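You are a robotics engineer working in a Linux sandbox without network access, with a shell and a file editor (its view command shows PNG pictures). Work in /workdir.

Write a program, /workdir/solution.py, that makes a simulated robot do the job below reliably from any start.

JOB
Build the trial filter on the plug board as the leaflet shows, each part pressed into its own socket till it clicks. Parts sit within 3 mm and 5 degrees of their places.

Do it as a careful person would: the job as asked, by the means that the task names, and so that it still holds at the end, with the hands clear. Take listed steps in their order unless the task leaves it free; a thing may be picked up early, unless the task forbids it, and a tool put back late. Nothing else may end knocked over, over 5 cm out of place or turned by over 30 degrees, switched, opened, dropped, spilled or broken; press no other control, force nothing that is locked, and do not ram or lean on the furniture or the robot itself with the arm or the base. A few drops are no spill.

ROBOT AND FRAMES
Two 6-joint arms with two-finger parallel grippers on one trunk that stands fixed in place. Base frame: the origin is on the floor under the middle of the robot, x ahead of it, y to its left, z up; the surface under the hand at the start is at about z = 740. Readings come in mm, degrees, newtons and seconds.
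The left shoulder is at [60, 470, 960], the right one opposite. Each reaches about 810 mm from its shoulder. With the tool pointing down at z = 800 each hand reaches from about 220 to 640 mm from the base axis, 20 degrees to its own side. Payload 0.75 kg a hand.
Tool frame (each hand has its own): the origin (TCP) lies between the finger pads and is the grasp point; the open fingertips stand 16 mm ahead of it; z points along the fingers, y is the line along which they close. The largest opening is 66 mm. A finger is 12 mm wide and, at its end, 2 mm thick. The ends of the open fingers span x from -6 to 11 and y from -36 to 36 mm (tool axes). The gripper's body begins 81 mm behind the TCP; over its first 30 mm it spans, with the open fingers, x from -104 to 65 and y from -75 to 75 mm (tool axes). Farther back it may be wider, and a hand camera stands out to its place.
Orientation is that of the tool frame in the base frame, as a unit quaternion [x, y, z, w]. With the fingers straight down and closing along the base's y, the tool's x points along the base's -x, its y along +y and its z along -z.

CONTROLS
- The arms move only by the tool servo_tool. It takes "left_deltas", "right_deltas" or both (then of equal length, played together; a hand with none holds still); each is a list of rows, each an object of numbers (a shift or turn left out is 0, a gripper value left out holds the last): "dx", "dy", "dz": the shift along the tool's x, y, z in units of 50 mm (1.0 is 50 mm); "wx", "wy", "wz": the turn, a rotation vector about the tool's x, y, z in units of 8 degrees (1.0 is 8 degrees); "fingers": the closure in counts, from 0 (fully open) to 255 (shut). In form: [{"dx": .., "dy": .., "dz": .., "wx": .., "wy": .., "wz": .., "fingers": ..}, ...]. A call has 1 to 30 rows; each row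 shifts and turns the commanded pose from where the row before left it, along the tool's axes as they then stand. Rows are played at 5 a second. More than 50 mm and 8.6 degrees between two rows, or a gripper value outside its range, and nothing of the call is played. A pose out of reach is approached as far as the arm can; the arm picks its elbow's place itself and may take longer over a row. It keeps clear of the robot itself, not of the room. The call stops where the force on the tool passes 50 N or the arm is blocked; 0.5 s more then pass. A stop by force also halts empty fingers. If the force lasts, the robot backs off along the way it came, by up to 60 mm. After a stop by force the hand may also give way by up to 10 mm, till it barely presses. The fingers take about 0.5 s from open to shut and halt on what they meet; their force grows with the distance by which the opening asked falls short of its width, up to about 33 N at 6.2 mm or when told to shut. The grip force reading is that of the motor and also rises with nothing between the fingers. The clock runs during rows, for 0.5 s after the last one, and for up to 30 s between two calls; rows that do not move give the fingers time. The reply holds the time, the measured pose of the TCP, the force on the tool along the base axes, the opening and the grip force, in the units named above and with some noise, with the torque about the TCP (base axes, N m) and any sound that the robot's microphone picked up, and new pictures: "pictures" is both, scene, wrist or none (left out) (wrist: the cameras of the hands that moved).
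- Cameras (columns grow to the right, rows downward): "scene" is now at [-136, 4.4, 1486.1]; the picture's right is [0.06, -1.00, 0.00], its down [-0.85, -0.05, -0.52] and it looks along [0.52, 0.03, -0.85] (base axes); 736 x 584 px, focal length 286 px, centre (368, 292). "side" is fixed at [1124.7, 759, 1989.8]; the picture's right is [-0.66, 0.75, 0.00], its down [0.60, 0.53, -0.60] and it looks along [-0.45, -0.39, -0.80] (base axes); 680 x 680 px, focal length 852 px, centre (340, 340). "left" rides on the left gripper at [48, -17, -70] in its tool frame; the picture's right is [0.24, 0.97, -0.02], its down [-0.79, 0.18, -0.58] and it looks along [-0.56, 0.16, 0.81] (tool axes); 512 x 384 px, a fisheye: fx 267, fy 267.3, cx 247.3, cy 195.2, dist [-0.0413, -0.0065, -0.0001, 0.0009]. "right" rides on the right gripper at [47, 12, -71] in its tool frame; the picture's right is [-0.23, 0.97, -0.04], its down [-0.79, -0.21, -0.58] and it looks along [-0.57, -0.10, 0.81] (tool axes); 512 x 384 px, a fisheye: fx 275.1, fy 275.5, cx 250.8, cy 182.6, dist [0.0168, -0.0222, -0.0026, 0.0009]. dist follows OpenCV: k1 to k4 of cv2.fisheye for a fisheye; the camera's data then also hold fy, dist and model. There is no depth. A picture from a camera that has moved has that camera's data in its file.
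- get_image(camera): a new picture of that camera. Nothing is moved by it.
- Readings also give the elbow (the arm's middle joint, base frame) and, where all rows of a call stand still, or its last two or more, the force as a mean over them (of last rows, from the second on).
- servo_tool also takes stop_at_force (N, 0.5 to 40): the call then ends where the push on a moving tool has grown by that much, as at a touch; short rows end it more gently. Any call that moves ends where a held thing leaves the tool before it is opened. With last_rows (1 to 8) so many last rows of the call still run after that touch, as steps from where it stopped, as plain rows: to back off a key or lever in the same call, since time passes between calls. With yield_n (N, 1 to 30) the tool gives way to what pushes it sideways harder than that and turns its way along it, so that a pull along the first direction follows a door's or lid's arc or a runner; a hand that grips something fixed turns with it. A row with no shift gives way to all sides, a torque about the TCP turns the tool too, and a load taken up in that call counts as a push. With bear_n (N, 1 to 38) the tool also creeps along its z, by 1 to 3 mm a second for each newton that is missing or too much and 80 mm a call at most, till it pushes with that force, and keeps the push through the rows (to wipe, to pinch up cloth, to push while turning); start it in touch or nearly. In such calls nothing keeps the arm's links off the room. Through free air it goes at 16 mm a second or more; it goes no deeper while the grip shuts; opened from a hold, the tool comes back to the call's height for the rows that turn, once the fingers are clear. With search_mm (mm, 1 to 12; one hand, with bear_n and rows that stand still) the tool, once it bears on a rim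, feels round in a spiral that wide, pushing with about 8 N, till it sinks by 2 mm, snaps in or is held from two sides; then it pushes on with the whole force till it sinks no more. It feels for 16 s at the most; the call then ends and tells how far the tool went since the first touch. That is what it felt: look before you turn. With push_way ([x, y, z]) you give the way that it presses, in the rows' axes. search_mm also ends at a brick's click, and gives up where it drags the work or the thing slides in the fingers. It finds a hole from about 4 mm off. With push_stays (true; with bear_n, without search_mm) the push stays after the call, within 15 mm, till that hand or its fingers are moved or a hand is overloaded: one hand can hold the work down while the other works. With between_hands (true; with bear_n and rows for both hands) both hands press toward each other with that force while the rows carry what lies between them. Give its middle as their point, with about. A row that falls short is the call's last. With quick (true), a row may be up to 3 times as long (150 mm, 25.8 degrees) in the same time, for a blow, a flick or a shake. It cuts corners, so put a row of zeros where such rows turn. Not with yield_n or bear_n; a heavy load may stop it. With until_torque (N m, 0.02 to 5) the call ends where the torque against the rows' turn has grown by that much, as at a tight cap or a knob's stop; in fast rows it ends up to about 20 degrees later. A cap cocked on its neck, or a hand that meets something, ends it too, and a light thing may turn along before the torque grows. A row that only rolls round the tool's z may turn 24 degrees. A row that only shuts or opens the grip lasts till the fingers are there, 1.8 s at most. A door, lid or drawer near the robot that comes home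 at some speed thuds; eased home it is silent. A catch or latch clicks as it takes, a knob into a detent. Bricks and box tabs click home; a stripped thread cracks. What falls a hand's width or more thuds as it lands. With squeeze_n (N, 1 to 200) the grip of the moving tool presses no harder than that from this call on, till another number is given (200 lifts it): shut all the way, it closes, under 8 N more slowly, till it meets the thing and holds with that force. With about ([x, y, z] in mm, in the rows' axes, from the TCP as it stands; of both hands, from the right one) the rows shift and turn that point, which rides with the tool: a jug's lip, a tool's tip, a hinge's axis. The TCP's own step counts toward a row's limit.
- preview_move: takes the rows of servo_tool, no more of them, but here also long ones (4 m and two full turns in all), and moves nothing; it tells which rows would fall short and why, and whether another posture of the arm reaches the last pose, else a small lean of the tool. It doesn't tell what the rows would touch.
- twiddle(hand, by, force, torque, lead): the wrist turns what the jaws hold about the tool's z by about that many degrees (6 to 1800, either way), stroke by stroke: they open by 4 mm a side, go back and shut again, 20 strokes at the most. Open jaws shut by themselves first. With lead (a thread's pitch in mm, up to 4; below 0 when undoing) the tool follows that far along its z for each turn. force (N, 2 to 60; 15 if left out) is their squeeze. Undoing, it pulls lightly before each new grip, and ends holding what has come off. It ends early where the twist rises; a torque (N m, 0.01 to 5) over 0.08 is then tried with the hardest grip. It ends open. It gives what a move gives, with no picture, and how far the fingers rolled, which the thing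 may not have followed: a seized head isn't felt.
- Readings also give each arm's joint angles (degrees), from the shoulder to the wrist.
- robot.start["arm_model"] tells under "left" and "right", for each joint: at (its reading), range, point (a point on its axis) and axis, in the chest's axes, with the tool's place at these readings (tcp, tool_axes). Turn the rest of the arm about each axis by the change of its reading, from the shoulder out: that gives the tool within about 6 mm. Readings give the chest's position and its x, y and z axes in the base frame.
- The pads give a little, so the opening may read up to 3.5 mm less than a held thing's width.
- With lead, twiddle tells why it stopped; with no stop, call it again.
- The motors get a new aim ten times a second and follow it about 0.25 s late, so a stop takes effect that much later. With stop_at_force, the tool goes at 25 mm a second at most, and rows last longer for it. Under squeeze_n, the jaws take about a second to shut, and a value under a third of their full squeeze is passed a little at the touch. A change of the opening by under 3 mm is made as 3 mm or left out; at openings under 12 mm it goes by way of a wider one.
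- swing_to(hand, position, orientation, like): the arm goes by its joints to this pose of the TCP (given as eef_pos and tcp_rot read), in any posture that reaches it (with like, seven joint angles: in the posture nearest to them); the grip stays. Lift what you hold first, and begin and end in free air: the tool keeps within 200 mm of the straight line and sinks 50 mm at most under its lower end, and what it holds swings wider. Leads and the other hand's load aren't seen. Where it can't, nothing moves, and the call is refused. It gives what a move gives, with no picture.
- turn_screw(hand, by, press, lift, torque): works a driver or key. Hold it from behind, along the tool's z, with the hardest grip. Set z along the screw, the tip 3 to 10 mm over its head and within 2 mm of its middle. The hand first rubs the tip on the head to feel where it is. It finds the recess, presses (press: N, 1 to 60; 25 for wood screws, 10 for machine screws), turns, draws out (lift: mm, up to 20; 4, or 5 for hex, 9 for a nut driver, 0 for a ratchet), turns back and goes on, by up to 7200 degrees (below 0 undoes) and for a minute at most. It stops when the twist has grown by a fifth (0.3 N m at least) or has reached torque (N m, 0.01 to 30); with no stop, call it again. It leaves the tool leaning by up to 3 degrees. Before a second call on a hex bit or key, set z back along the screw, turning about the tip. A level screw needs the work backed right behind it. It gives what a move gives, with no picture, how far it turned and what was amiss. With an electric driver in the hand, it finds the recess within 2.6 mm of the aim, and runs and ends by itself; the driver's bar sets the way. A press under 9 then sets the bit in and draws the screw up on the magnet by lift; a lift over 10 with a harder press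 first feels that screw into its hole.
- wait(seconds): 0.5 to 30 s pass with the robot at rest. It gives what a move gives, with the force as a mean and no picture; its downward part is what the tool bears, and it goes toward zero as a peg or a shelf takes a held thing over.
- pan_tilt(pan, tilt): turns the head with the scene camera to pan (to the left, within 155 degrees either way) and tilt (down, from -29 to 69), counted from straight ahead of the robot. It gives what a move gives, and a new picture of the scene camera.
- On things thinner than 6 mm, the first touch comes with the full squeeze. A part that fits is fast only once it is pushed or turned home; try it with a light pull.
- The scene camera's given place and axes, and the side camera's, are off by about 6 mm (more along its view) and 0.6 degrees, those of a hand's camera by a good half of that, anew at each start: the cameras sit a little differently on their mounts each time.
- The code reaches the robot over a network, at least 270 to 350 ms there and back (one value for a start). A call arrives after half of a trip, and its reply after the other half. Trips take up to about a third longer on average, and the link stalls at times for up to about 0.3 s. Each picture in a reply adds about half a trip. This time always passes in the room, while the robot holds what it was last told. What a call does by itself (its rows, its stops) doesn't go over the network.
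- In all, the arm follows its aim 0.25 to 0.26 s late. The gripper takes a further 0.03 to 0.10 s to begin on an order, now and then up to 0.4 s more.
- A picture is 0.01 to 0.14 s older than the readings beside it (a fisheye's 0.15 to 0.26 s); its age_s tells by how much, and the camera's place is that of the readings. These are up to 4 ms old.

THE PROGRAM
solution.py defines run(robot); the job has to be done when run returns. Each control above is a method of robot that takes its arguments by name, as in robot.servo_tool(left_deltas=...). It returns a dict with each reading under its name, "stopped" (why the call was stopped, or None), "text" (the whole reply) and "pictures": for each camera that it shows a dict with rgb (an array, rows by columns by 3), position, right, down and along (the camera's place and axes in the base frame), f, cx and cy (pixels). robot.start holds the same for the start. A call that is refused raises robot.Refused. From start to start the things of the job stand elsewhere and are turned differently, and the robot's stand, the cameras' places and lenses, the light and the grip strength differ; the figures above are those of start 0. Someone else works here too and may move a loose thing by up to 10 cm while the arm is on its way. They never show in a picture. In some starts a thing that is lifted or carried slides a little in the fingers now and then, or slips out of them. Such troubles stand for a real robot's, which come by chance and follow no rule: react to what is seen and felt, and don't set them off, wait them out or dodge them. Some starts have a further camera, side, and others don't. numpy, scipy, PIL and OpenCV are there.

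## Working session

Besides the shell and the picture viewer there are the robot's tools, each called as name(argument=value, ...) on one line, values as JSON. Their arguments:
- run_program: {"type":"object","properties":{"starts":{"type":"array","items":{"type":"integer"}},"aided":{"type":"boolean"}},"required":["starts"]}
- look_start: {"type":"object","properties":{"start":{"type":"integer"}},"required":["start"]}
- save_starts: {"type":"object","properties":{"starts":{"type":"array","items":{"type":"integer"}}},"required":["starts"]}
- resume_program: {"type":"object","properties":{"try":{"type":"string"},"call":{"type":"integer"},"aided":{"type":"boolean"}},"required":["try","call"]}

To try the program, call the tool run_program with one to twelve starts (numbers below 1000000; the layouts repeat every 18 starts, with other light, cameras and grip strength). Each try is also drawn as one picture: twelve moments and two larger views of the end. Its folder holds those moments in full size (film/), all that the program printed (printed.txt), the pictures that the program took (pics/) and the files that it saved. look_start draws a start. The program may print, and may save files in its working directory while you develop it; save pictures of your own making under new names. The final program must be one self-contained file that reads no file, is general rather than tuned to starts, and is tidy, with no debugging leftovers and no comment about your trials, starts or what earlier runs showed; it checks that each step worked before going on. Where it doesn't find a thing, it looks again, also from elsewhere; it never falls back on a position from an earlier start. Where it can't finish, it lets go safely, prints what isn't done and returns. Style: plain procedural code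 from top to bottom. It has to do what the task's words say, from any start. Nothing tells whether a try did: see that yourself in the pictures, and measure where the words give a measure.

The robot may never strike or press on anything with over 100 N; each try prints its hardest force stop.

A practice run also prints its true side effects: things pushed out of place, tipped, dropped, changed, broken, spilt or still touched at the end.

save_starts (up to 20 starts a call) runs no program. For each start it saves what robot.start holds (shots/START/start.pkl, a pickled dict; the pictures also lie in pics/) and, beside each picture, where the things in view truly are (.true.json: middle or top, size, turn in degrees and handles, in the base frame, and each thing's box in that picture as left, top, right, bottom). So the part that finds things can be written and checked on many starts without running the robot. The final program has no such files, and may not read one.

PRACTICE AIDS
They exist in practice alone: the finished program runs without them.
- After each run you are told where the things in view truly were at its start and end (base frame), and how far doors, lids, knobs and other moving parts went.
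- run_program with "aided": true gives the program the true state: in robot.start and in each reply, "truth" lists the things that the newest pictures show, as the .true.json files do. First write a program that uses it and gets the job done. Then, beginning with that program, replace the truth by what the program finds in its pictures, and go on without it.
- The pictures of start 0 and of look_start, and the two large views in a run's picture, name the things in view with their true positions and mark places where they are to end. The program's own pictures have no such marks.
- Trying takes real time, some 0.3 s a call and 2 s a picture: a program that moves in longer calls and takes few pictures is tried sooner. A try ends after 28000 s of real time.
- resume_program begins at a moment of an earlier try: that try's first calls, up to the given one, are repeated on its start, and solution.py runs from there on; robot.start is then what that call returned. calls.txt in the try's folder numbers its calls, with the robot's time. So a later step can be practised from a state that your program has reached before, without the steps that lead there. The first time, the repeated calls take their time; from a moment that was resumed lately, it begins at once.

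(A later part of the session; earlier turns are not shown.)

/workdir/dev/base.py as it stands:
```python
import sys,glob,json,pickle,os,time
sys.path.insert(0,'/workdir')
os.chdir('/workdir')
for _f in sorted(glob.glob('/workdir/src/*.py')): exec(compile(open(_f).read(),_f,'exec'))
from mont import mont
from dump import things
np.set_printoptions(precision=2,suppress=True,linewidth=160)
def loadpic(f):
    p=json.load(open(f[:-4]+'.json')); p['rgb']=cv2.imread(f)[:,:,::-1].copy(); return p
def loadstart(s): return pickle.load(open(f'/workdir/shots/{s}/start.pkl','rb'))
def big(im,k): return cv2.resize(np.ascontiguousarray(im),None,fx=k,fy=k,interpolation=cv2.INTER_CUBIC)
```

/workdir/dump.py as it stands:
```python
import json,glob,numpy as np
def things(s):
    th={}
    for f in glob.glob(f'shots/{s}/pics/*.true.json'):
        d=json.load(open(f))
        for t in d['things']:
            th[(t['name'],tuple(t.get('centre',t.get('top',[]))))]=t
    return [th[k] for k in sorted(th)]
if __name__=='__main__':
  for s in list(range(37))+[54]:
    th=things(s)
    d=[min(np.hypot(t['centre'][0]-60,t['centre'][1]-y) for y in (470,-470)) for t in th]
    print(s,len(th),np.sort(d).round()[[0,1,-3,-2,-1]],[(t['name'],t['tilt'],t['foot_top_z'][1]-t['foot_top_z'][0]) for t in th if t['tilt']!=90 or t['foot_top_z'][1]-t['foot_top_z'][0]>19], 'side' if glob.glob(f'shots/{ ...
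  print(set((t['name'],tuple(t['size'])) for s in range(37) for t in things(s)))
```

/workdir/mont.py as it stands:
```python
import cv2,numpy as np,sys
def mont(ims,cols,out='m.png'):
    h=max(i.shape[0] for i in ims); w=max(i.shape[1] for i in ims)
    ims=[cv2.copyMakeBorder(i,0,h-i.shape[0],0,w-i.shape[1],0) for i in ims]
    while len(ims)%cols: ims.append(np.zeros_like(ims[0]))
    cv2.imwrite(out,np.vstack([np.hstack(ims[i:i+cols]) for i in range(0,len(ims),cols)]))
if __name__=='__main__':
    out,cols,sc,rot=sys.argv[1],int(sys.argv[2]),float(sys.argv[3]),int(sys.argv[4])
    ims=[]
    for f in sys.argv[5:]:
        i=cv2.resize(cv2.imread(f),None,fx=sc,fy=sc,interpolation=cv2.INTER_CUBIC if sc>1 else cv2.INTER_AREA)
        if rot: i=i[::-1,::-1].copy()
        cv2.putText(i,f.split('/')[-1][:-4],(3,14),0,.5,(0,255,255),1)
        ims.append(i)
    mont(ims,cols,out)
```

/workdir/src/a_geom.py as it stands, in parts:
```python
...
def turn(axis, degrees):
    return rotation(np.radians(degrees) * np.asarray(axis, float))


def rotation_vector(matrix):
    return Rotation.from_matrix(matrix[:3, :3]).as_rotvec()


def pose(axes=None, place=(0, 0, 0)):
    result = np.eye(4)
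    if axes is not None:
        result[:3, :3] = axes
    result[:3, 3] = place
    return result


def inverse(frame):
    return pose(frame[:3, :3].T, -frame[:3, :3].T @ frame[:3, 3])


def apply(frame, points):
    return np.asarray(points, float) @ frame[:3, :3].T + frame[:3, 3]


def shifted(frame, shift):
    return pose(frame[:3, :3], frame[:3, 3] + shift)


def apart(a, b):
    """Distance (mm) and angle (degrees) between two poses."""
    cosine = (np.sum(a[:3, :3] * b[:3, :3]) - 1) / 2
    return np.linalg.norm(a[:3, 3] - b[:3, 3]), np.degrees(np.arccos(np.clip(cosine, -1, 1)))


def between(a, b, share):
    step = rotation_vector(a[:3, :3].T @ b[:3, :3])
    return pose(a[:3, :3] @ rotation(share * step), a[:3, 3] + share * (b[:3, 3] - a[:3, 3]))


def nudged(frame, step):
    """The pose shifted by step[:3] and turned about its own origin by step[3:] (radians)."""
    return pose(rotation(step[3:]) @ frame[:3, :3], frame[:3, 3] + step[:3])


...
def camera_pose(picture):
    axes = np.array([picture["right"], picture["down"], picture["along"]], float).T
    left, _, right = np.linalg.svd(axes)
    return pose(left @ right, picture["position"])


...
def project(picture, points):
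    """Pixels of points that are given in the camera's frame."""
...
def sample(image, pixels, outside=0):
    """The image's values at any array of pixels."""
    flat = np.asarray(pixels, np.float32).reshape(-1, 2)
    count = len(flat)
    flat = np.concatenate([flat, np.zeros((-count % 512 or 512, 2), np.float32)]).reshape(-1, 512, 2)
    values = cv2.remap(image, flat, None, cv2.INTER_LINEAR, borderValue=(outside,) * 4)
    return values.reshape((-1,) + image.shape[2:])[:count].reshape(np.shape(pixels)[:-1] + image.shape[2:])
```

View /workdir/m.png

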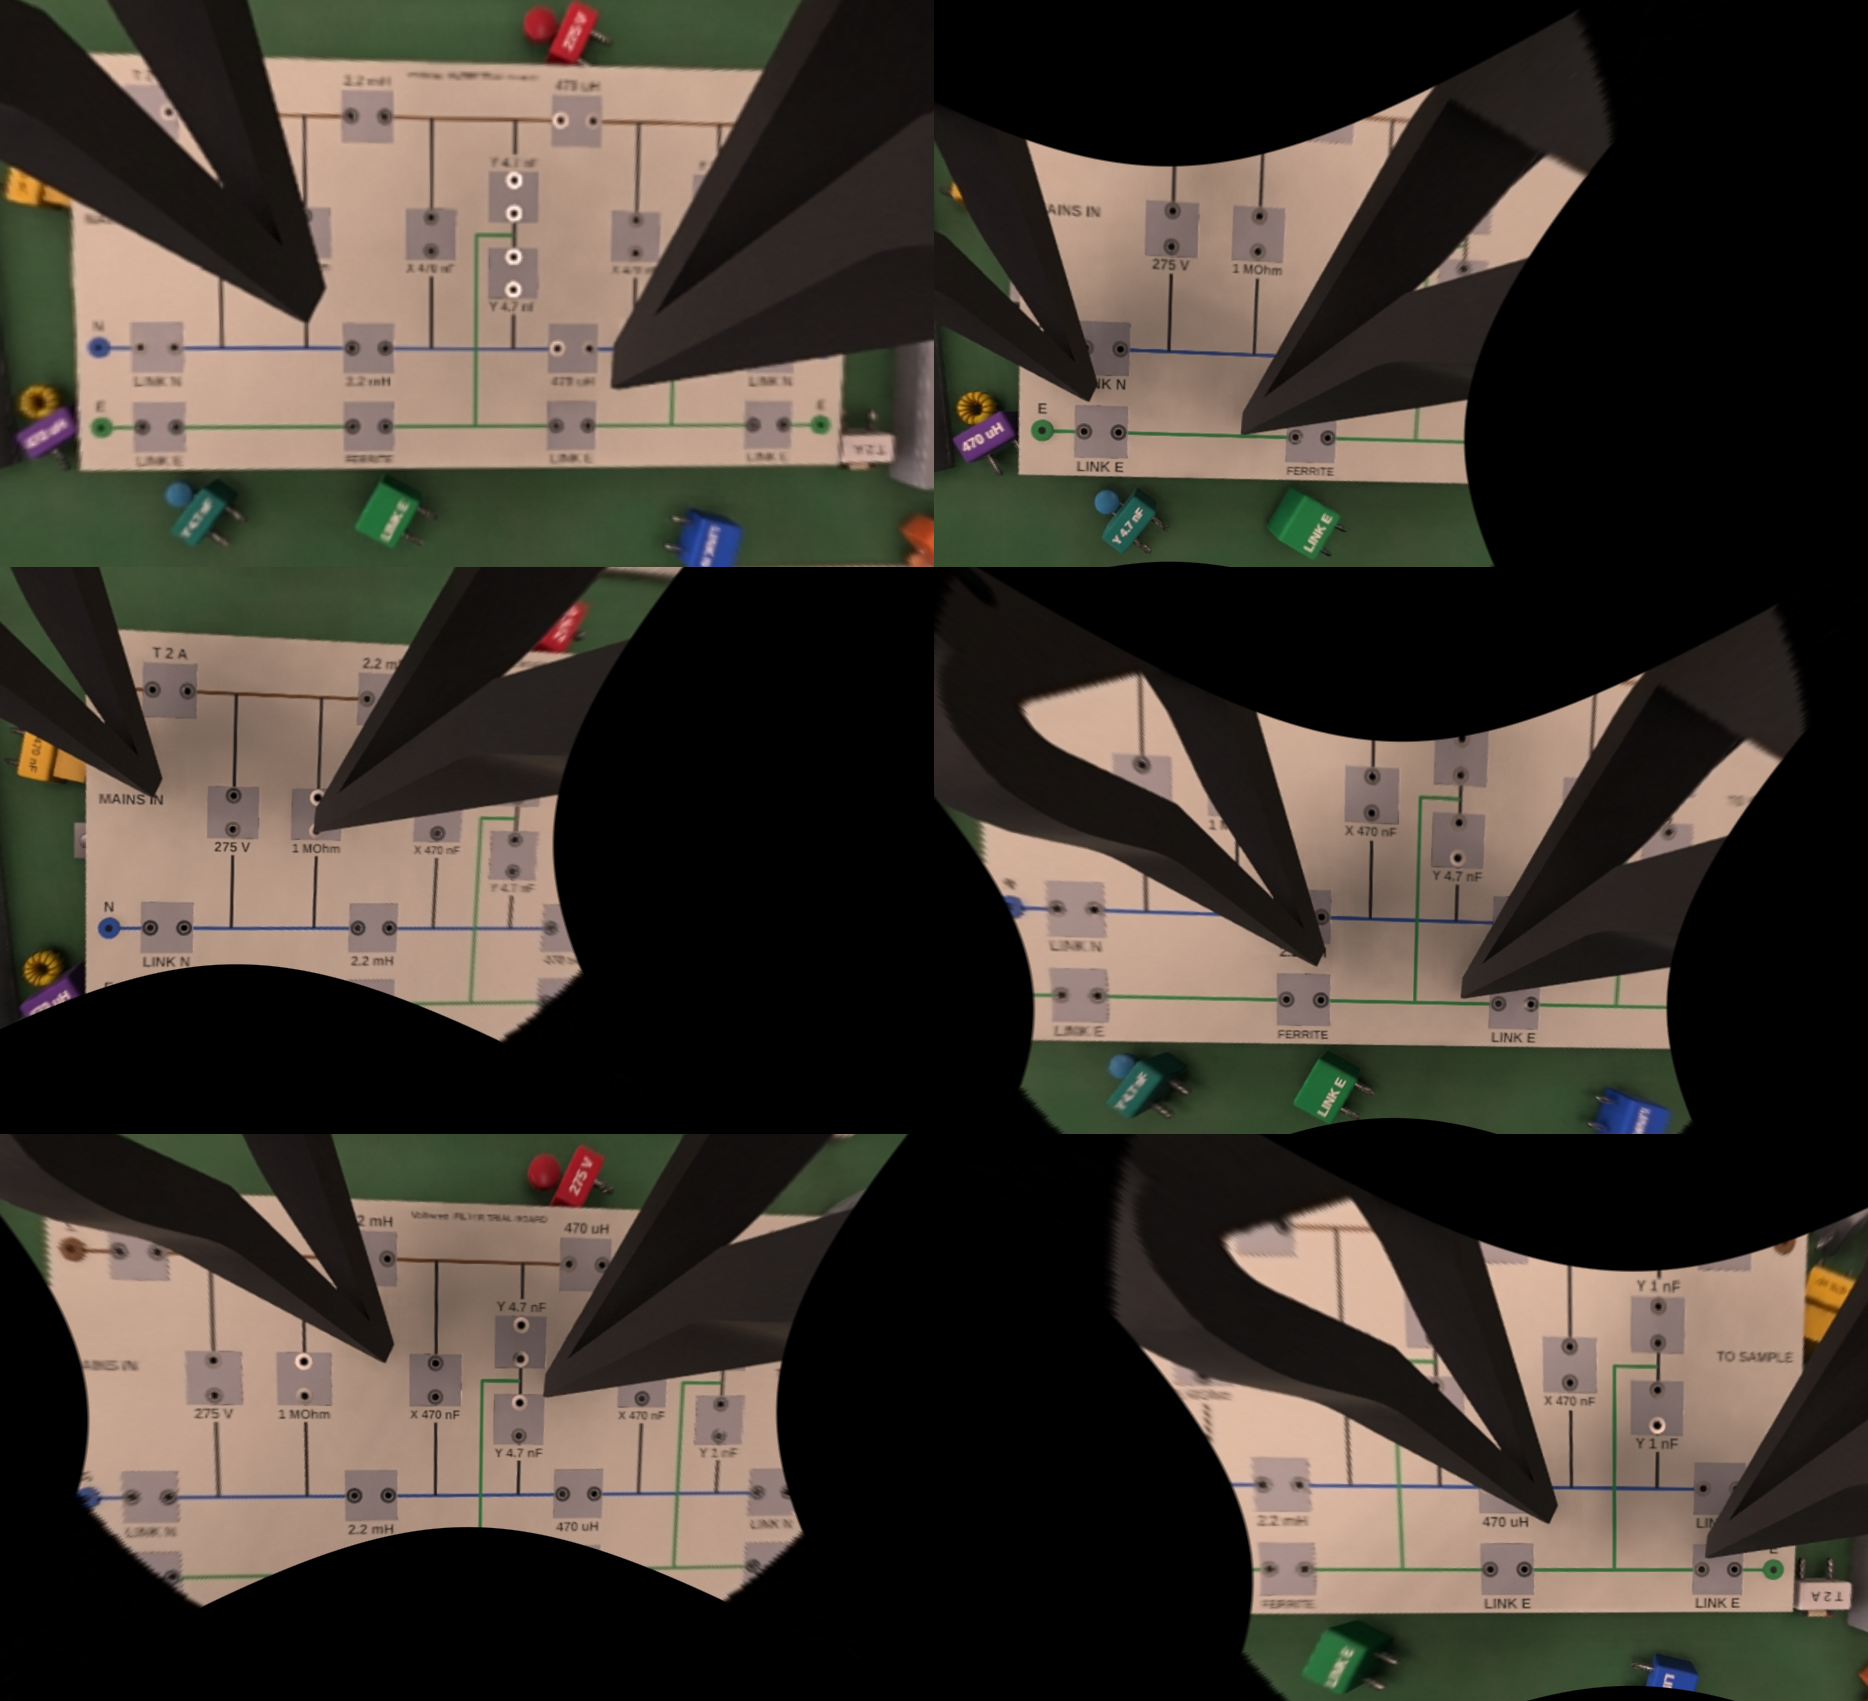

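```bash
cd /workdir && cat > dev/t2.py <<'E'
from base import *
cols=[-178,-55,64,180]; rows=[65,-65,-110]
S=[(u,v,0) for v in rows for u in cols]+[(-139,0,1),(-91,0,1),(-18,0,1),(30,22,1),(30,-22,1),(101,0,1),(149,22,1),(149,-22,1)]
S=np.array(S,float)
def holes(S): 
    d=np.where(S[:,2:]==0,[9.5,0,0],[0,9.5,0]); c=np.c_[S[:,:2],np.zeros(len(S))]
    return np.stack([c-d,c+d],1).reshape(-1,3)
ann={'016':{1:(368,116),2:(577,121),4:(157,347),8:(159,427),11:(768,425),10:(571,426)},
'020':{8:(1101-934,432),9:(1311-934,438),12:(1172-934,229),13:(1258-934,234)},
'023':{0:(170,690-567),12:(233,812-567),4:(167,928-567),5:(373,928-567)},
'027':{4:(1076-934,909-567),9:(1303-934,1000-567),10:(1514-934,1004-567),14:(1372-934,795-567),16:(1458-934,840-567)},
'030':{12:(214,1378-1134),2:(586,1265-1134),5:(371,1496-1134),6:(578,1494-1134),19:(719,1420-1134),4:(150,1497-1134)},
'034':{17:(1570-934,1365-1134),18:(1658-934,1325-1134),10:(1507-934,1569-1134),11:(1718-934,1569-1134),9:(1287-934,1569-1134)}}
pics={};cams={}
for n,a in ann.items():
    p=pics[n]=loadpic(f'runs/002_start0/pics/{n}_left.png'); C=camera_pose(p)
    W=np.array([[600-.6*r,430-.6*c,762] for c,r in a.values()]); px=project(p,apply(inverse(C),W))
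    B=pose(np.array([[0,1,0],[-1,0,0],[0,0,1.]]),[460,155,762]); C0=inverse(B)@C
    Q=np.c_[S[list(a)][:,:2],np.zeros(len(a))]
    r=least_squares(lambda x:(project(p,apply(inverse(nudged(C0,x)),Q))-px).ravel(),np.zeros(6)); cams[n]=nudged(C0,r.x); print(n,np.abs(r.fun).max())
for it in range(3):
  obs=[]
  for k,n in enumerate(ann):
    p=pics[n]; g=p['rgb'].astype(np.float32).mean(2)
    for i,h in enumerate(holes(S)):
        o=np.mgrid[-8:8.01:.2,-8:8.01:.2]; P=h+np.stack([o[0],o[1],0*o[0]],-1)
        px=project(p,apply(inverse(cams[n]),P)); im=sample(g,px)
        if px.min()<0 or px[...,0].max()>511 or px[...,1].max()>383: continue
        rr=np.hypot(*o)
        if im[(rr>6)].min()<20 or np.median(im[rr>5])<70 or (im[rr>6]<60).mean()>.1: continue
        d=cv2.GaussianBlur(im,(0,0),5)-cv2.GaussianBlur(im,(0,0),9); d[rr>2.2]=0
        j=np.unravel_index(d.argmin(),d.shape)
        if d.min()<-5: obs.append((k,i,*px[j]))
  obs=np.array(obs); names=list(ann)
  def f(x):
    S2=S.copy(); S2[:,:2]+=x[:40].reshape(-1,2); H=holes(S2); r=[x[:40]*.01]
    for k,n in enumerate(names):
        o=obs[obs[:,0]==k]; r.append((project(pics[n],apply(inverse(nudged(cams[n],x[40+6*k:46+6*k])),H[o[:,1].astype(int)]))-o[:,2:]).ravel())
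    r+= [10*np.diff(S2[:12,1].reshape(3,4)).ravel(),10*np.diff(S2[:12,0].reshape(3,4),axis=0).ravel(),10*S2[[12,13,14,17],1]]
    return np.concatenate(r)
  r=least_squares(f,np.zeros(40+36),loss='soft_l1',f_scale=.3,x_scale='jac'); S[:,:2]+=r.x[:40].reshape(-1,2)
  for k,n in enumerate(names): cams[n]=nudged(cams[n],r.x[40+6*k:46+6*k])
  print(len(obs),np.median(np.abs(r.fun[40:])))
print(S.T)
acc=[]
g=np.mgrid[115:-150:-.25,-240:240:.25]; P=np.stack([g[1],g[0],0*g[0]],-1)
num=0;den=0
for n in names:
    B=camera_pose(pics[n])@inverse(cams[n]); print(n,B[:3,3],np.degrees(rotation_vector(B[:3,:3]@turn(Z,90))))
    Q=apply(inverse(cams[n]),P); im=sample(pics[n]['rgb'],project(pics[n],Q))
    ok=cv2.erode(cv2.morphologyEx((im.max(2)>75).astype(np.uint8),cv2.MORPH_CLOSE,np.ones((41,41))),np.ones((15,15)))
    w=(ok+1e-4)*(100/np.linalg.norm(Q,axis=-1))**8; num=num+im*w[...,None]; den=den+w
cv2.imwrite('m.png',(num/den[...,None])[:,:,::-1])
E
python3 dev/t2.py
```

```text
016 1.169854124536073
020 2.082410110673578
023 4.0804081016540295
027 1.9163870273473549
030 1.3858276412600787
034 1.5210757324440465
97 0.12058757967969314
95 0.05728002442589286
93 0.03364110302177892
[[-175.73  -55.94   63.65  183.16 -175.73  -55.93   63.65  183.16 -175.73  -55.93   63.65  183.16 -139.79  -91.96  -19.93   27.94   27.82   99.57  147.45
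   147.53]
 [  65.74   65.74   65.74   65.74  -65.83  -65.83  -65.83  -65.82 -111.71 -111.72 -111.72 -111.72    0.      0.     -0.     21.94  -22.01   -0.     22.05
   -21.95]
 [   0.      0.      0.      0.      0.      0.      0.      0.      0.      0.      0.      0.      1.      1.      1.      1.      1.      1.      1.
     1.  ]]
016 [457.23 150.84 771.57] [ 1.78 -2.42 -0.26]
020 [448.08 147.99 768.8 ] [ 2.04 -1.9  -1.69]
023 [449.72 150.7  764.69] [ 2.31 -1.89 -1.21]
027 [451.56 146.17 773.39] [ 1.55 -2.31 -1.25]
030 [452.05 147.78 769.68] [ 1.93 -2.38 -0.56]
034 [451.48 144.8  776.52] [ 1.33 -2.47 -0.15][ WARN:0@2.501] global loadsave.cpp:1063 imwrite_ Unsupported depth image for selected encoder is fallbacked to CV_8U.
```

View /workdir/m.png

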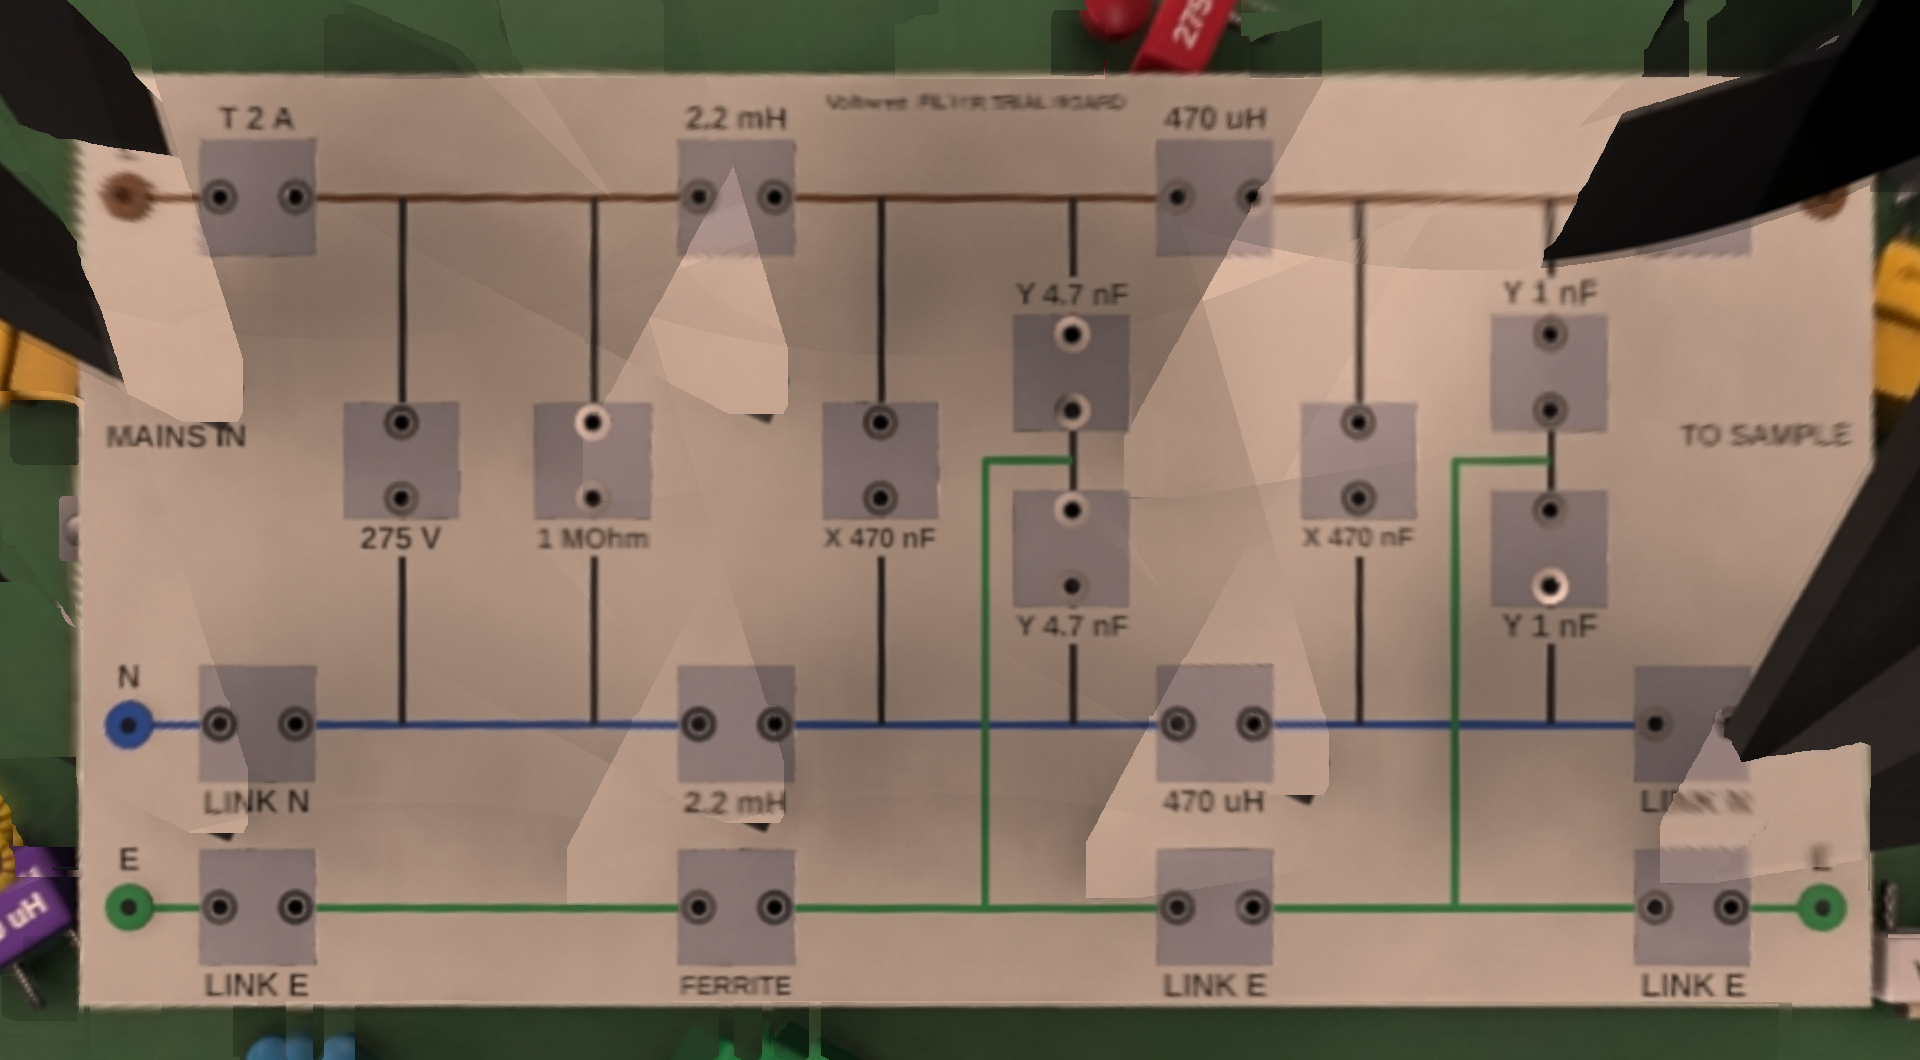

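```bash
cd /workdir && df -h . | tail -1 && cat > src/b_kin.py <<'E'


# ---------------------------------------------------------------- the arms' geometry

UPPER_ARM = np.array([59.55, 0, 300.0])
FOREARM = 300.0
HAND_LENGTH = 199.7


def roll(angle):
    c, s = np.cos(angle), np.sin(angle)
    return np.array([[c, -s, 0], [s, c, 0], [0, 0, 1]])


def pitch(angle):
    c, s = np.cos(angle), np.sin(angle)
    return np.array([[c, 0, s], [0, 1, 0], [-s, 0, c]])


def chain(arm, joints):
    """The tool's pose, and a point and the axis of each joint, at these angles (radians)."""
    side, shoulder = arm.side, arm.shoulder
    waist = roll(side * joints[0])
    elbow = shoulder + waist @ pitch(joints[1]) @ UPPER_ARM
    forearm = waist @ pitch(joints[1] + joints[2]) @ roll(side * joints[3])
    wrist = elbow + FOREARM * forearm[:, 2]
    hand = forearm @ pitch(joints[4]) @ roll(side * joints[5])
    points = np.array([shoulder, shoulder, elbow, wrist, wrist, wrist])
    axes = np.array([side * Z, waist[:, 1], waist[:, 1], side * forearm[:, 2], forearm[:, 1], side * hand[:, 2]])
    return pose(hand, wrist + HAND_LENGTH * hand[:, 2]), points, axes


def forward(arm, joints):
    return chain(arm, joints)[0]


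def stretch(arm, tool):
    """The wrist's distance from the shoulder."""
    return np.linalg.norm(tool[:3, 3] - HAND_LENGTH * tool[:3, 2] - arm.shoulder)


def backward(arm, tool, near=None):
    """Joint angles for a pose of the tool: elbow up, and the wrist bent downward or as at near."""
    wrist = tool[:3, 3] - HAND_LENGTH * tool[:3, 2] - arm.shoulder
    upper, crook = np.linalg.norm(UPPER_ARM), np.arctan2(UPPER_ARM[0], UPPER_ARM[2])
    span = np.clip(np.linalg.norm(wrist), 20, upper + FOREARM - 1e-6)
    heading = np.arctan2(wrist[1], wrist[0])
    lean = (np.arctan2(np.hypot(wrist[0], wrist[1]), wrist[2]) - crook
            - np.arccos((upper ** 2 + span ** 2 - FOREARM ** 2) / (2 * upper * span)))
    bend = crook + np.arccos((span ** 2 - upper ** 2 - FOREARM ** 2) / (2 * upper * FOREARM))
    rest = (roll(heading) @ pitch(lean + bend)).T @ tool[:3, :3]
    choices = []
    for way in (1,) if near is None else (1, -1):
        twist = np.arctan2(way * rest[1, 2], way * rest[0, 2])
        nod = way * np.arccos(np.clip(rest[2, 2], -1, 1))
        last = (roll(twist) @ pitch(nod)).T @ rest
        spin = np.arctan2(last[1, 0], last[0, 0])
        choices.append(np.array([arm.side * heading, lean, bend, arm.side * twist, nod, arm.side * spin]))
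    return choices[0] if near is None else min(choices, key=lambda joints: np.abs(joints - near).sum())
E
cat > dev/wrap.py <<'E'

# ======== DEV HARNESS
import pickle as _pk, time as _tm, traceback as _tb
class _Log:
    def __init__(s,robot):
        s._r=robot; s.start=robot.start; s.Refused=robot.Refused; s.n=0; s.f=open('log.pkl','wb'); s.t=0; s.np=0
        s._put('start',{},robot.start)
    def _put(s,name,kw,r):
        r2=dict(r); r2['pictures']={k:{a:b for a,b in p.items() if a!='rgb'} for k,p in r.get('pictures',{}).items()}
        for p in r.get('pictures',{}).values(): p['call']=s.n; s.np+=1
        s.t=r.get('time',s.t)
        _pk.dump((s.n,name,kw,r2,_tm.time()),s.f); s.f.flush()
    def __getattr__(s,name):
        def call(**kw):
            r=getattr(s._r,name)(**kw); s.n+=1; s._put(name,kw,r); return r
        return call
_L=None
def note(tag,**kw):
    _pk.dump((_L.n,'note',tag,kw,_tm.time()),_L.f)
def say(*a):
    with np.printoptions(precision=1,suppress=True,linewidth=200):
        open('say.txt','a').write(f'[{_L.n} {_L.t:.0f}s] '+' '.join(f'{x:.2f}' if isinstance(x,float) else str(x) for x in a)+'\n')
_run=run
def run(robot):
    global _L
    _L=_Log(robot); t=_tm.time()
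    try: _run(_L)
    except Exception: print(_tb.format_exc()[-900:])
    print(f'calls {_L.n} pics {_L.np} real {_tm.time()-t:.0f}s cpu {_tm.process_time():.0f}s')
E
cat > mk.sh <<'E'
#!/bin/bash
# usage: mk.sh [experiment files]  -> dev build of solution.py
cd /workdir; cat src/*.py "$@" dev/wrap.py > solution.py; python3 -m py_compile solution.py
E
chmod +x mk.sh
cat >> dev/base.py <<'E'
def rundir(k): return sorted(glob.glob(f'/workdir/runs/{k:03d}_*'))[0]
def loadlog(k,notes=False):
    d=rundir(k); f=open(d+'/log.pkl','rb'); L=[]
    files={c:sorted(glob.glob(f'{d}/pics/*_{c}.png'),key=lambda n:int(n.split('/')[-1].split('_')[0])) for c in ('left','right','scene','side')}
    while True:
        try: e=pickle.load(f)
        except Exception: break
        if e[1]=='note':
            if notes: L.append(e)
            continue
        for c,p in e[3]['pictures'].items():
            p['file']=files[c].pop(0) if files[c] else None; p['call']=e[0]
        L.append(e)
    return L
def withrgb(p):
    p=dict(p); p['rgb']=cv2.imread(p['file'])[:,:,::-1].copy(); return p
def say(*a): print(*a)
def note(*a,**k): pass
E
cat > dev/e1.py <<'E'
from types import SimpleNamespace as NS
def meas(r,h): return pose(Rotation.from_quat(r[h+'_tcp_rot']).as_matrix(),r[h+'_eef_pos'])
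def row(a,b):
    d=inverse(a)@b; w=np.degrees(rotation_vector(d))/8; t=d[:3,3]/50
    return dict(zip(('dx','dy','dz','wx','wy','wz'),map(float,[*t,*w])))
def run(robot):
    import os
    print(os.getcwd(),os.path.exists('/workdir/mk.sh'),os.cpu_count())
    s=robot.start; h='left'
    arm=NS(side=-1,shoulder=np.array([60,470,960.]))
    cmd=meas(s,h); say(np.degrees(backward(arm,cmd)),s['left_joint angles'])
    def go(T,tag='',**kw):
        nonlocal cmd
        d,a=apart(cmd,T); n=int(max(d/30,a/6))+1
        P=[between(cmd,T,i/n) for i in range(n+1)]
        r=robot.servo_tool(left_deltas=[row(a,b) for a,b in zip(P,P[1:])],**kw); cmd=T; show(r,tag); return r
    def show(r,tag):
        m=meas(r,h)
        say(tag,'cmd',cmd[:3,3],'err',m[:3,3]-cmd[:3,3],'dq*10',10*np.degrees(backward(arm,m)-backward(arm,cmd)),r['left_ft_force'],r['stopped'])
    D=turn(Y,180)
    go(pose(D,[430,200,880]))
    for i in range(2): go(cmd,'zero')
    show(robot.wait(seconds=2),'wait')
    for ax in (X,Y,Z):
        for sg in (1,-1):
            for i in range(6): go(shifted(cmd,ax*sg*1.0))
    r=go(shifted(cmd,-60*Z))
    r=go(shifted(cmd,-60*Z),stop_at_force=8); say(r['text'])
    r=go(cmd,'zero')
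    r=go(shifted(cmd,60*Z))
    for x in (560,580,600,620):
        say(x,robot.preview_move(left_deltas=[row(meas(r,h),pose(D,[60+x,470,800]))]))
E
./mk.sh dev/e1.py
```

```text
/dev/vda        252G  1.6G   80G   2% /
```

run_program(starts=[0], aided=true)

```text
start 0: the program ran to its end; ended at 53 s after 48 calls; force stops 0; side effects: none; picture: runs/004_start0/film.png
truly, at the start (base frame, mm): fuse plug middle [323.0, -105.0, 749.0], turned -90.0 degrees; large choke middle [481.0, -290.0, 749.0], turned -82.0 degrees; small choke middle [335.0, 402.0, 749.0], turned 122.0 degrees; line link middle [243.0, 550.0, 749.0], turned 3.0 degrees; neutral link middle [638.0, -251.0, 749.0], turned -30.0 degrees; large choke middle [635.0, 494.0, 749.0], turned 34.0 degrees; small choke middle [468.0, 473.0, 774.0], turned -179.0 degrees; neutral link middle [257.0, -1.0, 749.0], turned -14.0 degrees; earth link middle [693.0, 383.0, 749.0], turned 128.0 degrees; ferrite plug middle [557.0, -108.0, 749.0], turned 38.0 degrees; earth link middle [275.0, 193.0, 749.0], turned 151.0 degrees; earth link middle [416.0, 619.0, 749.0], turned -162.0 degrees; varistor plug middle [573.0, 91.0, 749.0], turned 155.0 degrees; resistor plug middle [311.0, 626.0, 749.0], turned 89.0 degrees; film capacitor middle [501.0, -101.0, 749.0], turned -108.0 degrees; film capacitor middle [483.0, 404.0, 749.0], turned -11.0 degrees
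truly, at the end (base frame, mm): fuse plug middle [323.0, -105.0, 749.0], turned -90.0 degrees; large choke middle [481.0, -290.0, 749.0], turned -82.0 degrees; small choke middle [335.0, 402.0, 749.0], turned 122.0 degrees; line link middle [243.0, 550.0, 749.0], turned 3.0 degrees; neutral link middle [638.0, -251.0, 749.0], turned -30.0 degrees; large choke middle [635.0, 494.0, 749.0], turned 34.0 degrees; small choke middle [468.0, 473.0, 774.0], turned -179.0 degrees; neutral link middle [257.0, -1.0, 749.0], turned -14.0 degrees; earth link middle [693.0, 383.0, 749.0], turned 128.0 degrees; ferrite plug middle [557.0, -108.0, 749.0], turned 38.0 degrees; earth link middle [275.0, 193.0, 749.0], turned 151.0 degrees; earth link middle [416.0, 619.0, 749.0], turned -162.0 degrees; varistor plug middle [573.0, 91.0, 749.0], turned 155.0 degrees; resistor plug middle [311.0, 626.0, 749.0], turned 89.0 degrees; film capacitor middle [501.0, -101.0, 749.0], turned -108.0 degrees; film capacitor middle [483.0, 404.0, 749.0], turned -11.0 degrees
/workdir/runs/004_start0 True 2
calls 48 pics 4 real 38s cpu 0s
```

```bash
cd /workdir && cat runs/003*/say.txt | grep -v '^right_\|^chest\|^head' | cut -c1-420
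```

```text
cat: 'runs/003*/say.txt': No such file or directory
```

```bash
cd /workdir && cat runs/004*/say.txt | grep -v '^right_\|^chest\|^head' | cut -c1-420
```

```text
[0 0s] [51.8 16.4 71.   0.  93.4 51.7] [51.8, 16.5, 0.0, 70.9, 0.1, 93.5, 51.6]
[1 2s]  cmd [430. 200. 880.] err [ 0.3 -3.   7. ] dq*10 [ 2.5 -4.8 -6.5  0.8  6.6  2.2] [0.7, -0.6, 1.3] None
[2 3s] zero cmd [430. 200. 880.] err [ 0.5 -2.7  5.9] dq*10 [ 2.  -4.  -5.6  0.8  4.8  1.7] [0.4, -0.4, 2.0] None
[3 4s] zero cmd [430. 200. 880.] err [ 0.5 -2.7  5.9] dq*10 [ 2.  -4.  -5.6  0.8  4.8  1.7] [-0.3, -0.6, 1.9] None
[4 7s] wait cmd [430. 200. 880.] err [ 0.5 -2.7  5.8] dq*10 [ 2.  -3.9 -5.5  0.8  4.6  1.7] [-0.1, -0.4, 0.6] None
[5 8s]  cmd [431. 200. 880.] err [-0.3 -1.9  5.1] dq*10 [ 1.8 -5.4 -1.7  0.8  2.2  1.5] [-1.7, 0.3, 0.6] None
[6 9s]  cmd [432. 200. 880.] err [-1.2 -1.6  4.6] dq*10 [ 1.9 -6.   0.5  1.6  1.7  1.2] [-1.8, 1.8, -0.1] None
[7 10s]  cmd [433. 200. 880.] err [-1.9 -0.9  3.3] dq*10 [ 1.8 -5.7  2.7  1.3  0.7  1.3] [-3.9, 2.3, 0.7] None
[8 11s]  cmd [434. 200. 880.] err [-2.  -0.9  2.9] dq*10 [ 1.9 -5.6  3.3  1.3 -0.   1.3] [-3.2, 2.3, -0.4] None
[9 12s]  cmd [435. 200. 880.] err [-2.9 -0.9  2.9] dq*10 [ 2.5 -6.9  5.5  1.3 -0.9  2. ] [-2.7, 3.1, -0.4] None
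[10 13s]  cmd [436. 200. 880.] err [-2.7 -1.1  3. ] dq*10 [ 2.6 -6.5  4.6  1.3 -0.4  2. ] [-4.7, 1.1, -1.0] None
[11 14s]  cmd [435. 200. 880.] err [-1.7 -1.1  3. ] dq*10 [ 1.8 -5.   2.2  1.3  0.6  1.3] [-4.2, 2.5, 0.3] None
[12 16s]  cmd [434. 200. 880.] err [-0.7 -1.1  3. ] dq*10 [ 1.1 -3.6 -0.2  1.3  1.5  0.6] [-1.4, 0.7, -0.1] None
[13 16s]  cmd [433. 200. 880.] err [ 0.3 -1.1  3. ] dq*10 [ 0.4 -2.2 -2.6  1.3  2.5 -0.1] [0.4, -0.5, 0.6] None
[14 18s]  cmd [432. 200. 880.] err [ 1.1 -1.3  2.8] dq*10 [-0.  -0.7 -4.7  1.3  3.1 -1.7] [1.6, -0.9, 2.0] None
[15 19s]  cmd [431. 200. 880.] err [ 1.9 -1.5  2.7] dq*10 [-0.4  0.7 -6.9  1.3  3.9 -2.1] [1.4, -1.1, 1.4] None
[16 20s]  cmd [430. 200. 880.] err [ 1.2 -0.6  1.1] dq*10 [-0.6  2.  -5.7  0.7  4.6 -2. ] [2.4, -1.4, -0.2] None
[17 21s]  cmd [430. 201. 880.] err [ 0.6 -1.1 -0.1] dq*10 [ 0.5  3.6 -5.8  0.5  4.8 -0.8] [2.1, -2.4, 1.3] None
[18 22s]  cmd [430. 202. 880.] err [-0.3 -1.3 -1.4] dq*10 [ 1.1  4.1 -4.   1.2  3.3 -0.6] [2.4, -1.5, 0.5] None
[19 23s]  cmd [430. 203. 880.] err [-0.4 -2.2 -1.6] dq*10 [ 2.1  5.1 -5.1  1.2  3.5  0.4] [1.5, -0.8, 0.1] None
[20 24s]  cmd [430. 204. 880.] err [-1.5 -2.2 -3.2] dq*10 [ 3.4  6.2 -3.6 -0.1  3.2  2.3] [2.8, -1.6, 0.1] None
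[21 25s]  cmd [430. 205. 880.] err [-1.2 -1.2 -4.7] dq*10 [ 1.9  7.4 -2.4  0.6  1.7  1.6] [3.0, -2.2, -1.5] None
[22 26s]  cmd [430. 206. 880.] err [-0.9 -1.  -5. ] dq*10 [ 1.4  7.8 -2.6  0.6  1.4  1.2] [3.3, -1.6, -0.8] None
[23 27s]  cmd [430. 205. 880.] err [-0.9  0.2 -5. ] dq*10 [-0.1  7.2 -1.5  1.3  1.9 -1.8] [0.2, -1.0, 0.1] None
[24 28s]  cmd [430. 204. 880.] err [-0.9  1.1 -5. ] dq*10 [-1.   6.3  0.   1.3  1.3 -2.7] [1.6, -0.2, -0.9] None
[25 29s]  cmd [430. 203. 880.] err [-0.9  2.1 -5. ] dq*10 [-2.   5.3  1.7  1.3  0.6 -3.7] [-0.2, 0.6, -0.4] None
[26 30s]  cmd [430. 202. 880.] err [-1.7  2.  -5.1] dq*10 [-1.3  4.3  3.6  1.3 -0.3 -4.2] [-0.8, 1.0, -1.0] None
[27 31s]  cmd [430. 201. 880.] err [-2.1  2.5 -5.1] dq*10 [-1.5  3.2  5.4  1.3 -1.  -4.4] [-0.6, 0.9, -0.2] None
[28 32s]  cmd [430. 200. 880.] err [-1.5  2.  -3.9] dq*10 [-1.3  2.   4.8  0.9 -1.8 -4. ] [-1.8, 1.9, -1.0] None
[29 33s]  cmd [430. 200. 881.] err [-1.9  2.2 -4.8] dq*10 [-1.1  3.   5.1  0.6 -1.4 -3.6] [-2.0, 1.9, -1.6] None
[30 34s]  cmd [430. 200. 882.] err [-2.5  1.8 -5.8] dq*10 [-0.1  4.3  5.   0.4 -1.1 -1.4] [-2.6, 1.9, -1.9] None
[31 35s]  cmd [430. 200. 883.] err [-2.8  2.  -6.5] dq*10 [-0.4  4.8  5.7  1.1 -1.3 -2. ] [-1.7, 1.5, -0.6] None
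[32 36s]  cmd [430. 200. 884.] err [-2.8  1.8 -6.6] dq*10 [-0.2  5.   5.5  1.1 -1.3 -1.8] [-2.1, 1.0, -0.6] None
[33 37s]  cmd [430. 200. 885.] err [-2.7  1.7 -7.1] dq*10 [-0.2  5.6  5.5  1.1 -1.9 -1.8] [-2.4, 2.2, -2.7] None
[34 38s]  cmd [430. 200. 886.] err [-1.8  1.3 -6.4] dq*10 [-0.4  6.7  2.2  1.1  0.3 -2. ] [-2.1, 1.9, -1.5] None
[35 39s]  cmd [430. 200. 885.] err [-1.8  1.3 -5.4] dq*10 [-0.4  6.   1.4  1.1  1.9 -2. ] [0.0, 0.7, -1.7] None
[36 40s]  cmd [430. 200. 884.] err [-1.7  1.2 -4.4] dq*10 [-0.4  5.4  0.2  1.1  3.6 -2. ] [1.6, -1.2, -0.4] None
[37 41s]  cmd [430. 200. 883.] err [-1.3  1.  -3.4] dq*10 [-0.3  3.9  0.6  0.6  2.1 -1.7] [1.1, -1.8, -0.3] None
[38 42s]  cmd [430. 200. 882.] err [-0.9  0.9 -2.2] dq*10 [-0.5  3.6 -1.4  0.6  4.5 -1.9] [0.6, 0.0, 0.2] None
[39 44s]  cmd [430. 200. 881.] err [-0.4  0.1 -1.4] dq*10 [ 0.1  3.  -2.   0.2  3.2 -1.1] [2.4, -1.4, 0.5] None
[40 44s]  cmd [430. 200. 880.] err [-0.3  0.  -0.4] dq*10 [-0.3  2.  -2.5  1.2  4.  -1.9] [1.6, -1.4, 0.4] None
[41 46s]  cmd [430. 200. 820.] err [ 2.7 -2.2  8.5] dq*10 [ 0.2 -6.3 -7.7  0.1  8.4 -2.2] [1.5, 0.0, 1.9] None
[42 49s]  cmd [430. 200. 760.] err [ 3.  -2.2 22.9] dq*10 [ -0.1 -26.1  -5.    0.4  23.7   3.1] [-0.5, -0.2, 6.9] stopped in row 3 (left hand): the force on the tool changed by as much as was asked; the commanded pose now lies on the row's line, as far along as the tool got
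[42 49s] time: 49.0
left_eef_pos: [433.0, 197.8, 782.9]
left_tcp_rot: [-0.003, 1.0, -0.004, 0.005]
left_ft_force: [-0.5, -0.2, 6.9]
left_moment: [0.28, -0.04, 0.08]
left_finger_gap: 65.9
left_grasp_force: 0.1
left_joint angles: [36.1, 35.8, 0.0, 92.5, 0.1, 50.9, 36.3]
left_elbow: [241.1, 338.1, 1168.9]
left joints allow a turn about the tool's z of: [210.0, -140.0]
stopped in row 3 (left hand): the force on the tool changed by as much as was asked; the commanded pose now lies on the row's line, as far along as the tool got
[43 50s] zero cmd [430. 200. 760.] err [ 3.  -2.2 22.9] dq*10 [ -0.1 -26.1  -5.    0.4  23.7   3.1] [-0.4, 0.1, 7.7] None
[44 52s]  cmd [430. 200. 820.] err [-2.3  1.5  9.5] dq*10 [ 0.  -9.5 -4.3  0.4 22.  -0.2] [-0.6, -0.1, -2.6] None
[45 52s] 560 {'stopped': None, 'text': 'every row is in reach', 'every row is in reach': '', 'truth': [{'name': 'fuse plug', 'centre': [323.0, -105.0, 749.0], 'size': [34.0, 17.0, 40.0], 'yaw': -90.0, 'tilt': 90, 'foot_top_z': [740.0, 757.0]}, {'name': 'large choke', 'centre': [481.0, -290.0, 749.0], 'size': [34.0, 17.0, 64.0], 'yaw': -82.0, 'tilt': 90, 'foot_top_z': [740.0, 758.0]}, {'name': 'small choke', 'centre':
[46 52s] 580 {'stopped': None, 'text': 'every row is in reach', 'every row is in reach': '', 'truth': [{'name': 'fuse plug', 'centre': [323.0, -105.0, 749.0], 'size': [34.0, 17.0, 40.0], 'yaw': -90.0, 'tilt': 90, 'foot_top_z': [740.0, 757.0]}, {'name': 'large choke', 'centre': [481.0, -290.0, 749.0], 'size': [34.0, 17.0, 64.0], 'yaw': -82.0, 'tilt': 90, 'foot_top_z': [740.0, 758.0]}, {'name': 'small choke', 'centre':
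[47 52s] 600 {'stopped': None, 'text': 'every row is in reach', 'every row is in reach': '', 'truth': [{'name': 'fuse plug', 'centre': [323.0, -105.0, 749.0], 'size': [34.0, 17.0, 40.0], 'yaw': -90.0, 'tilt': 90, 'foot_top_z': [740.0, 757.0]}, {'name': 'large choke', 'centre': [481.0, -290.0, 749.0], 'size': [34.0, 17.0, 64.0], 'yaw': -82.0, 'tilt': 90, 'foot_top_z': [740.0, 758.0]}, {'name': 'small choke', 'centre':
[48 52s] 620 {'stopped': None, 'text': 'left hand would fall short: row 1 (row 1: joint 2 at its end (1 is at the shoulder); short by 27.0 mm and 0.0 degrees; no clear posture reaches the last pose from here; it does with the tool turned by [21.0, -21.0, 1.0] degrees about the base axes)', 'left hand would fall short': 'row 1 (row 1: joint 2 at its end (1 is at the shoulder); short by 27.0 mm and 0.0 degrees; no clea
```

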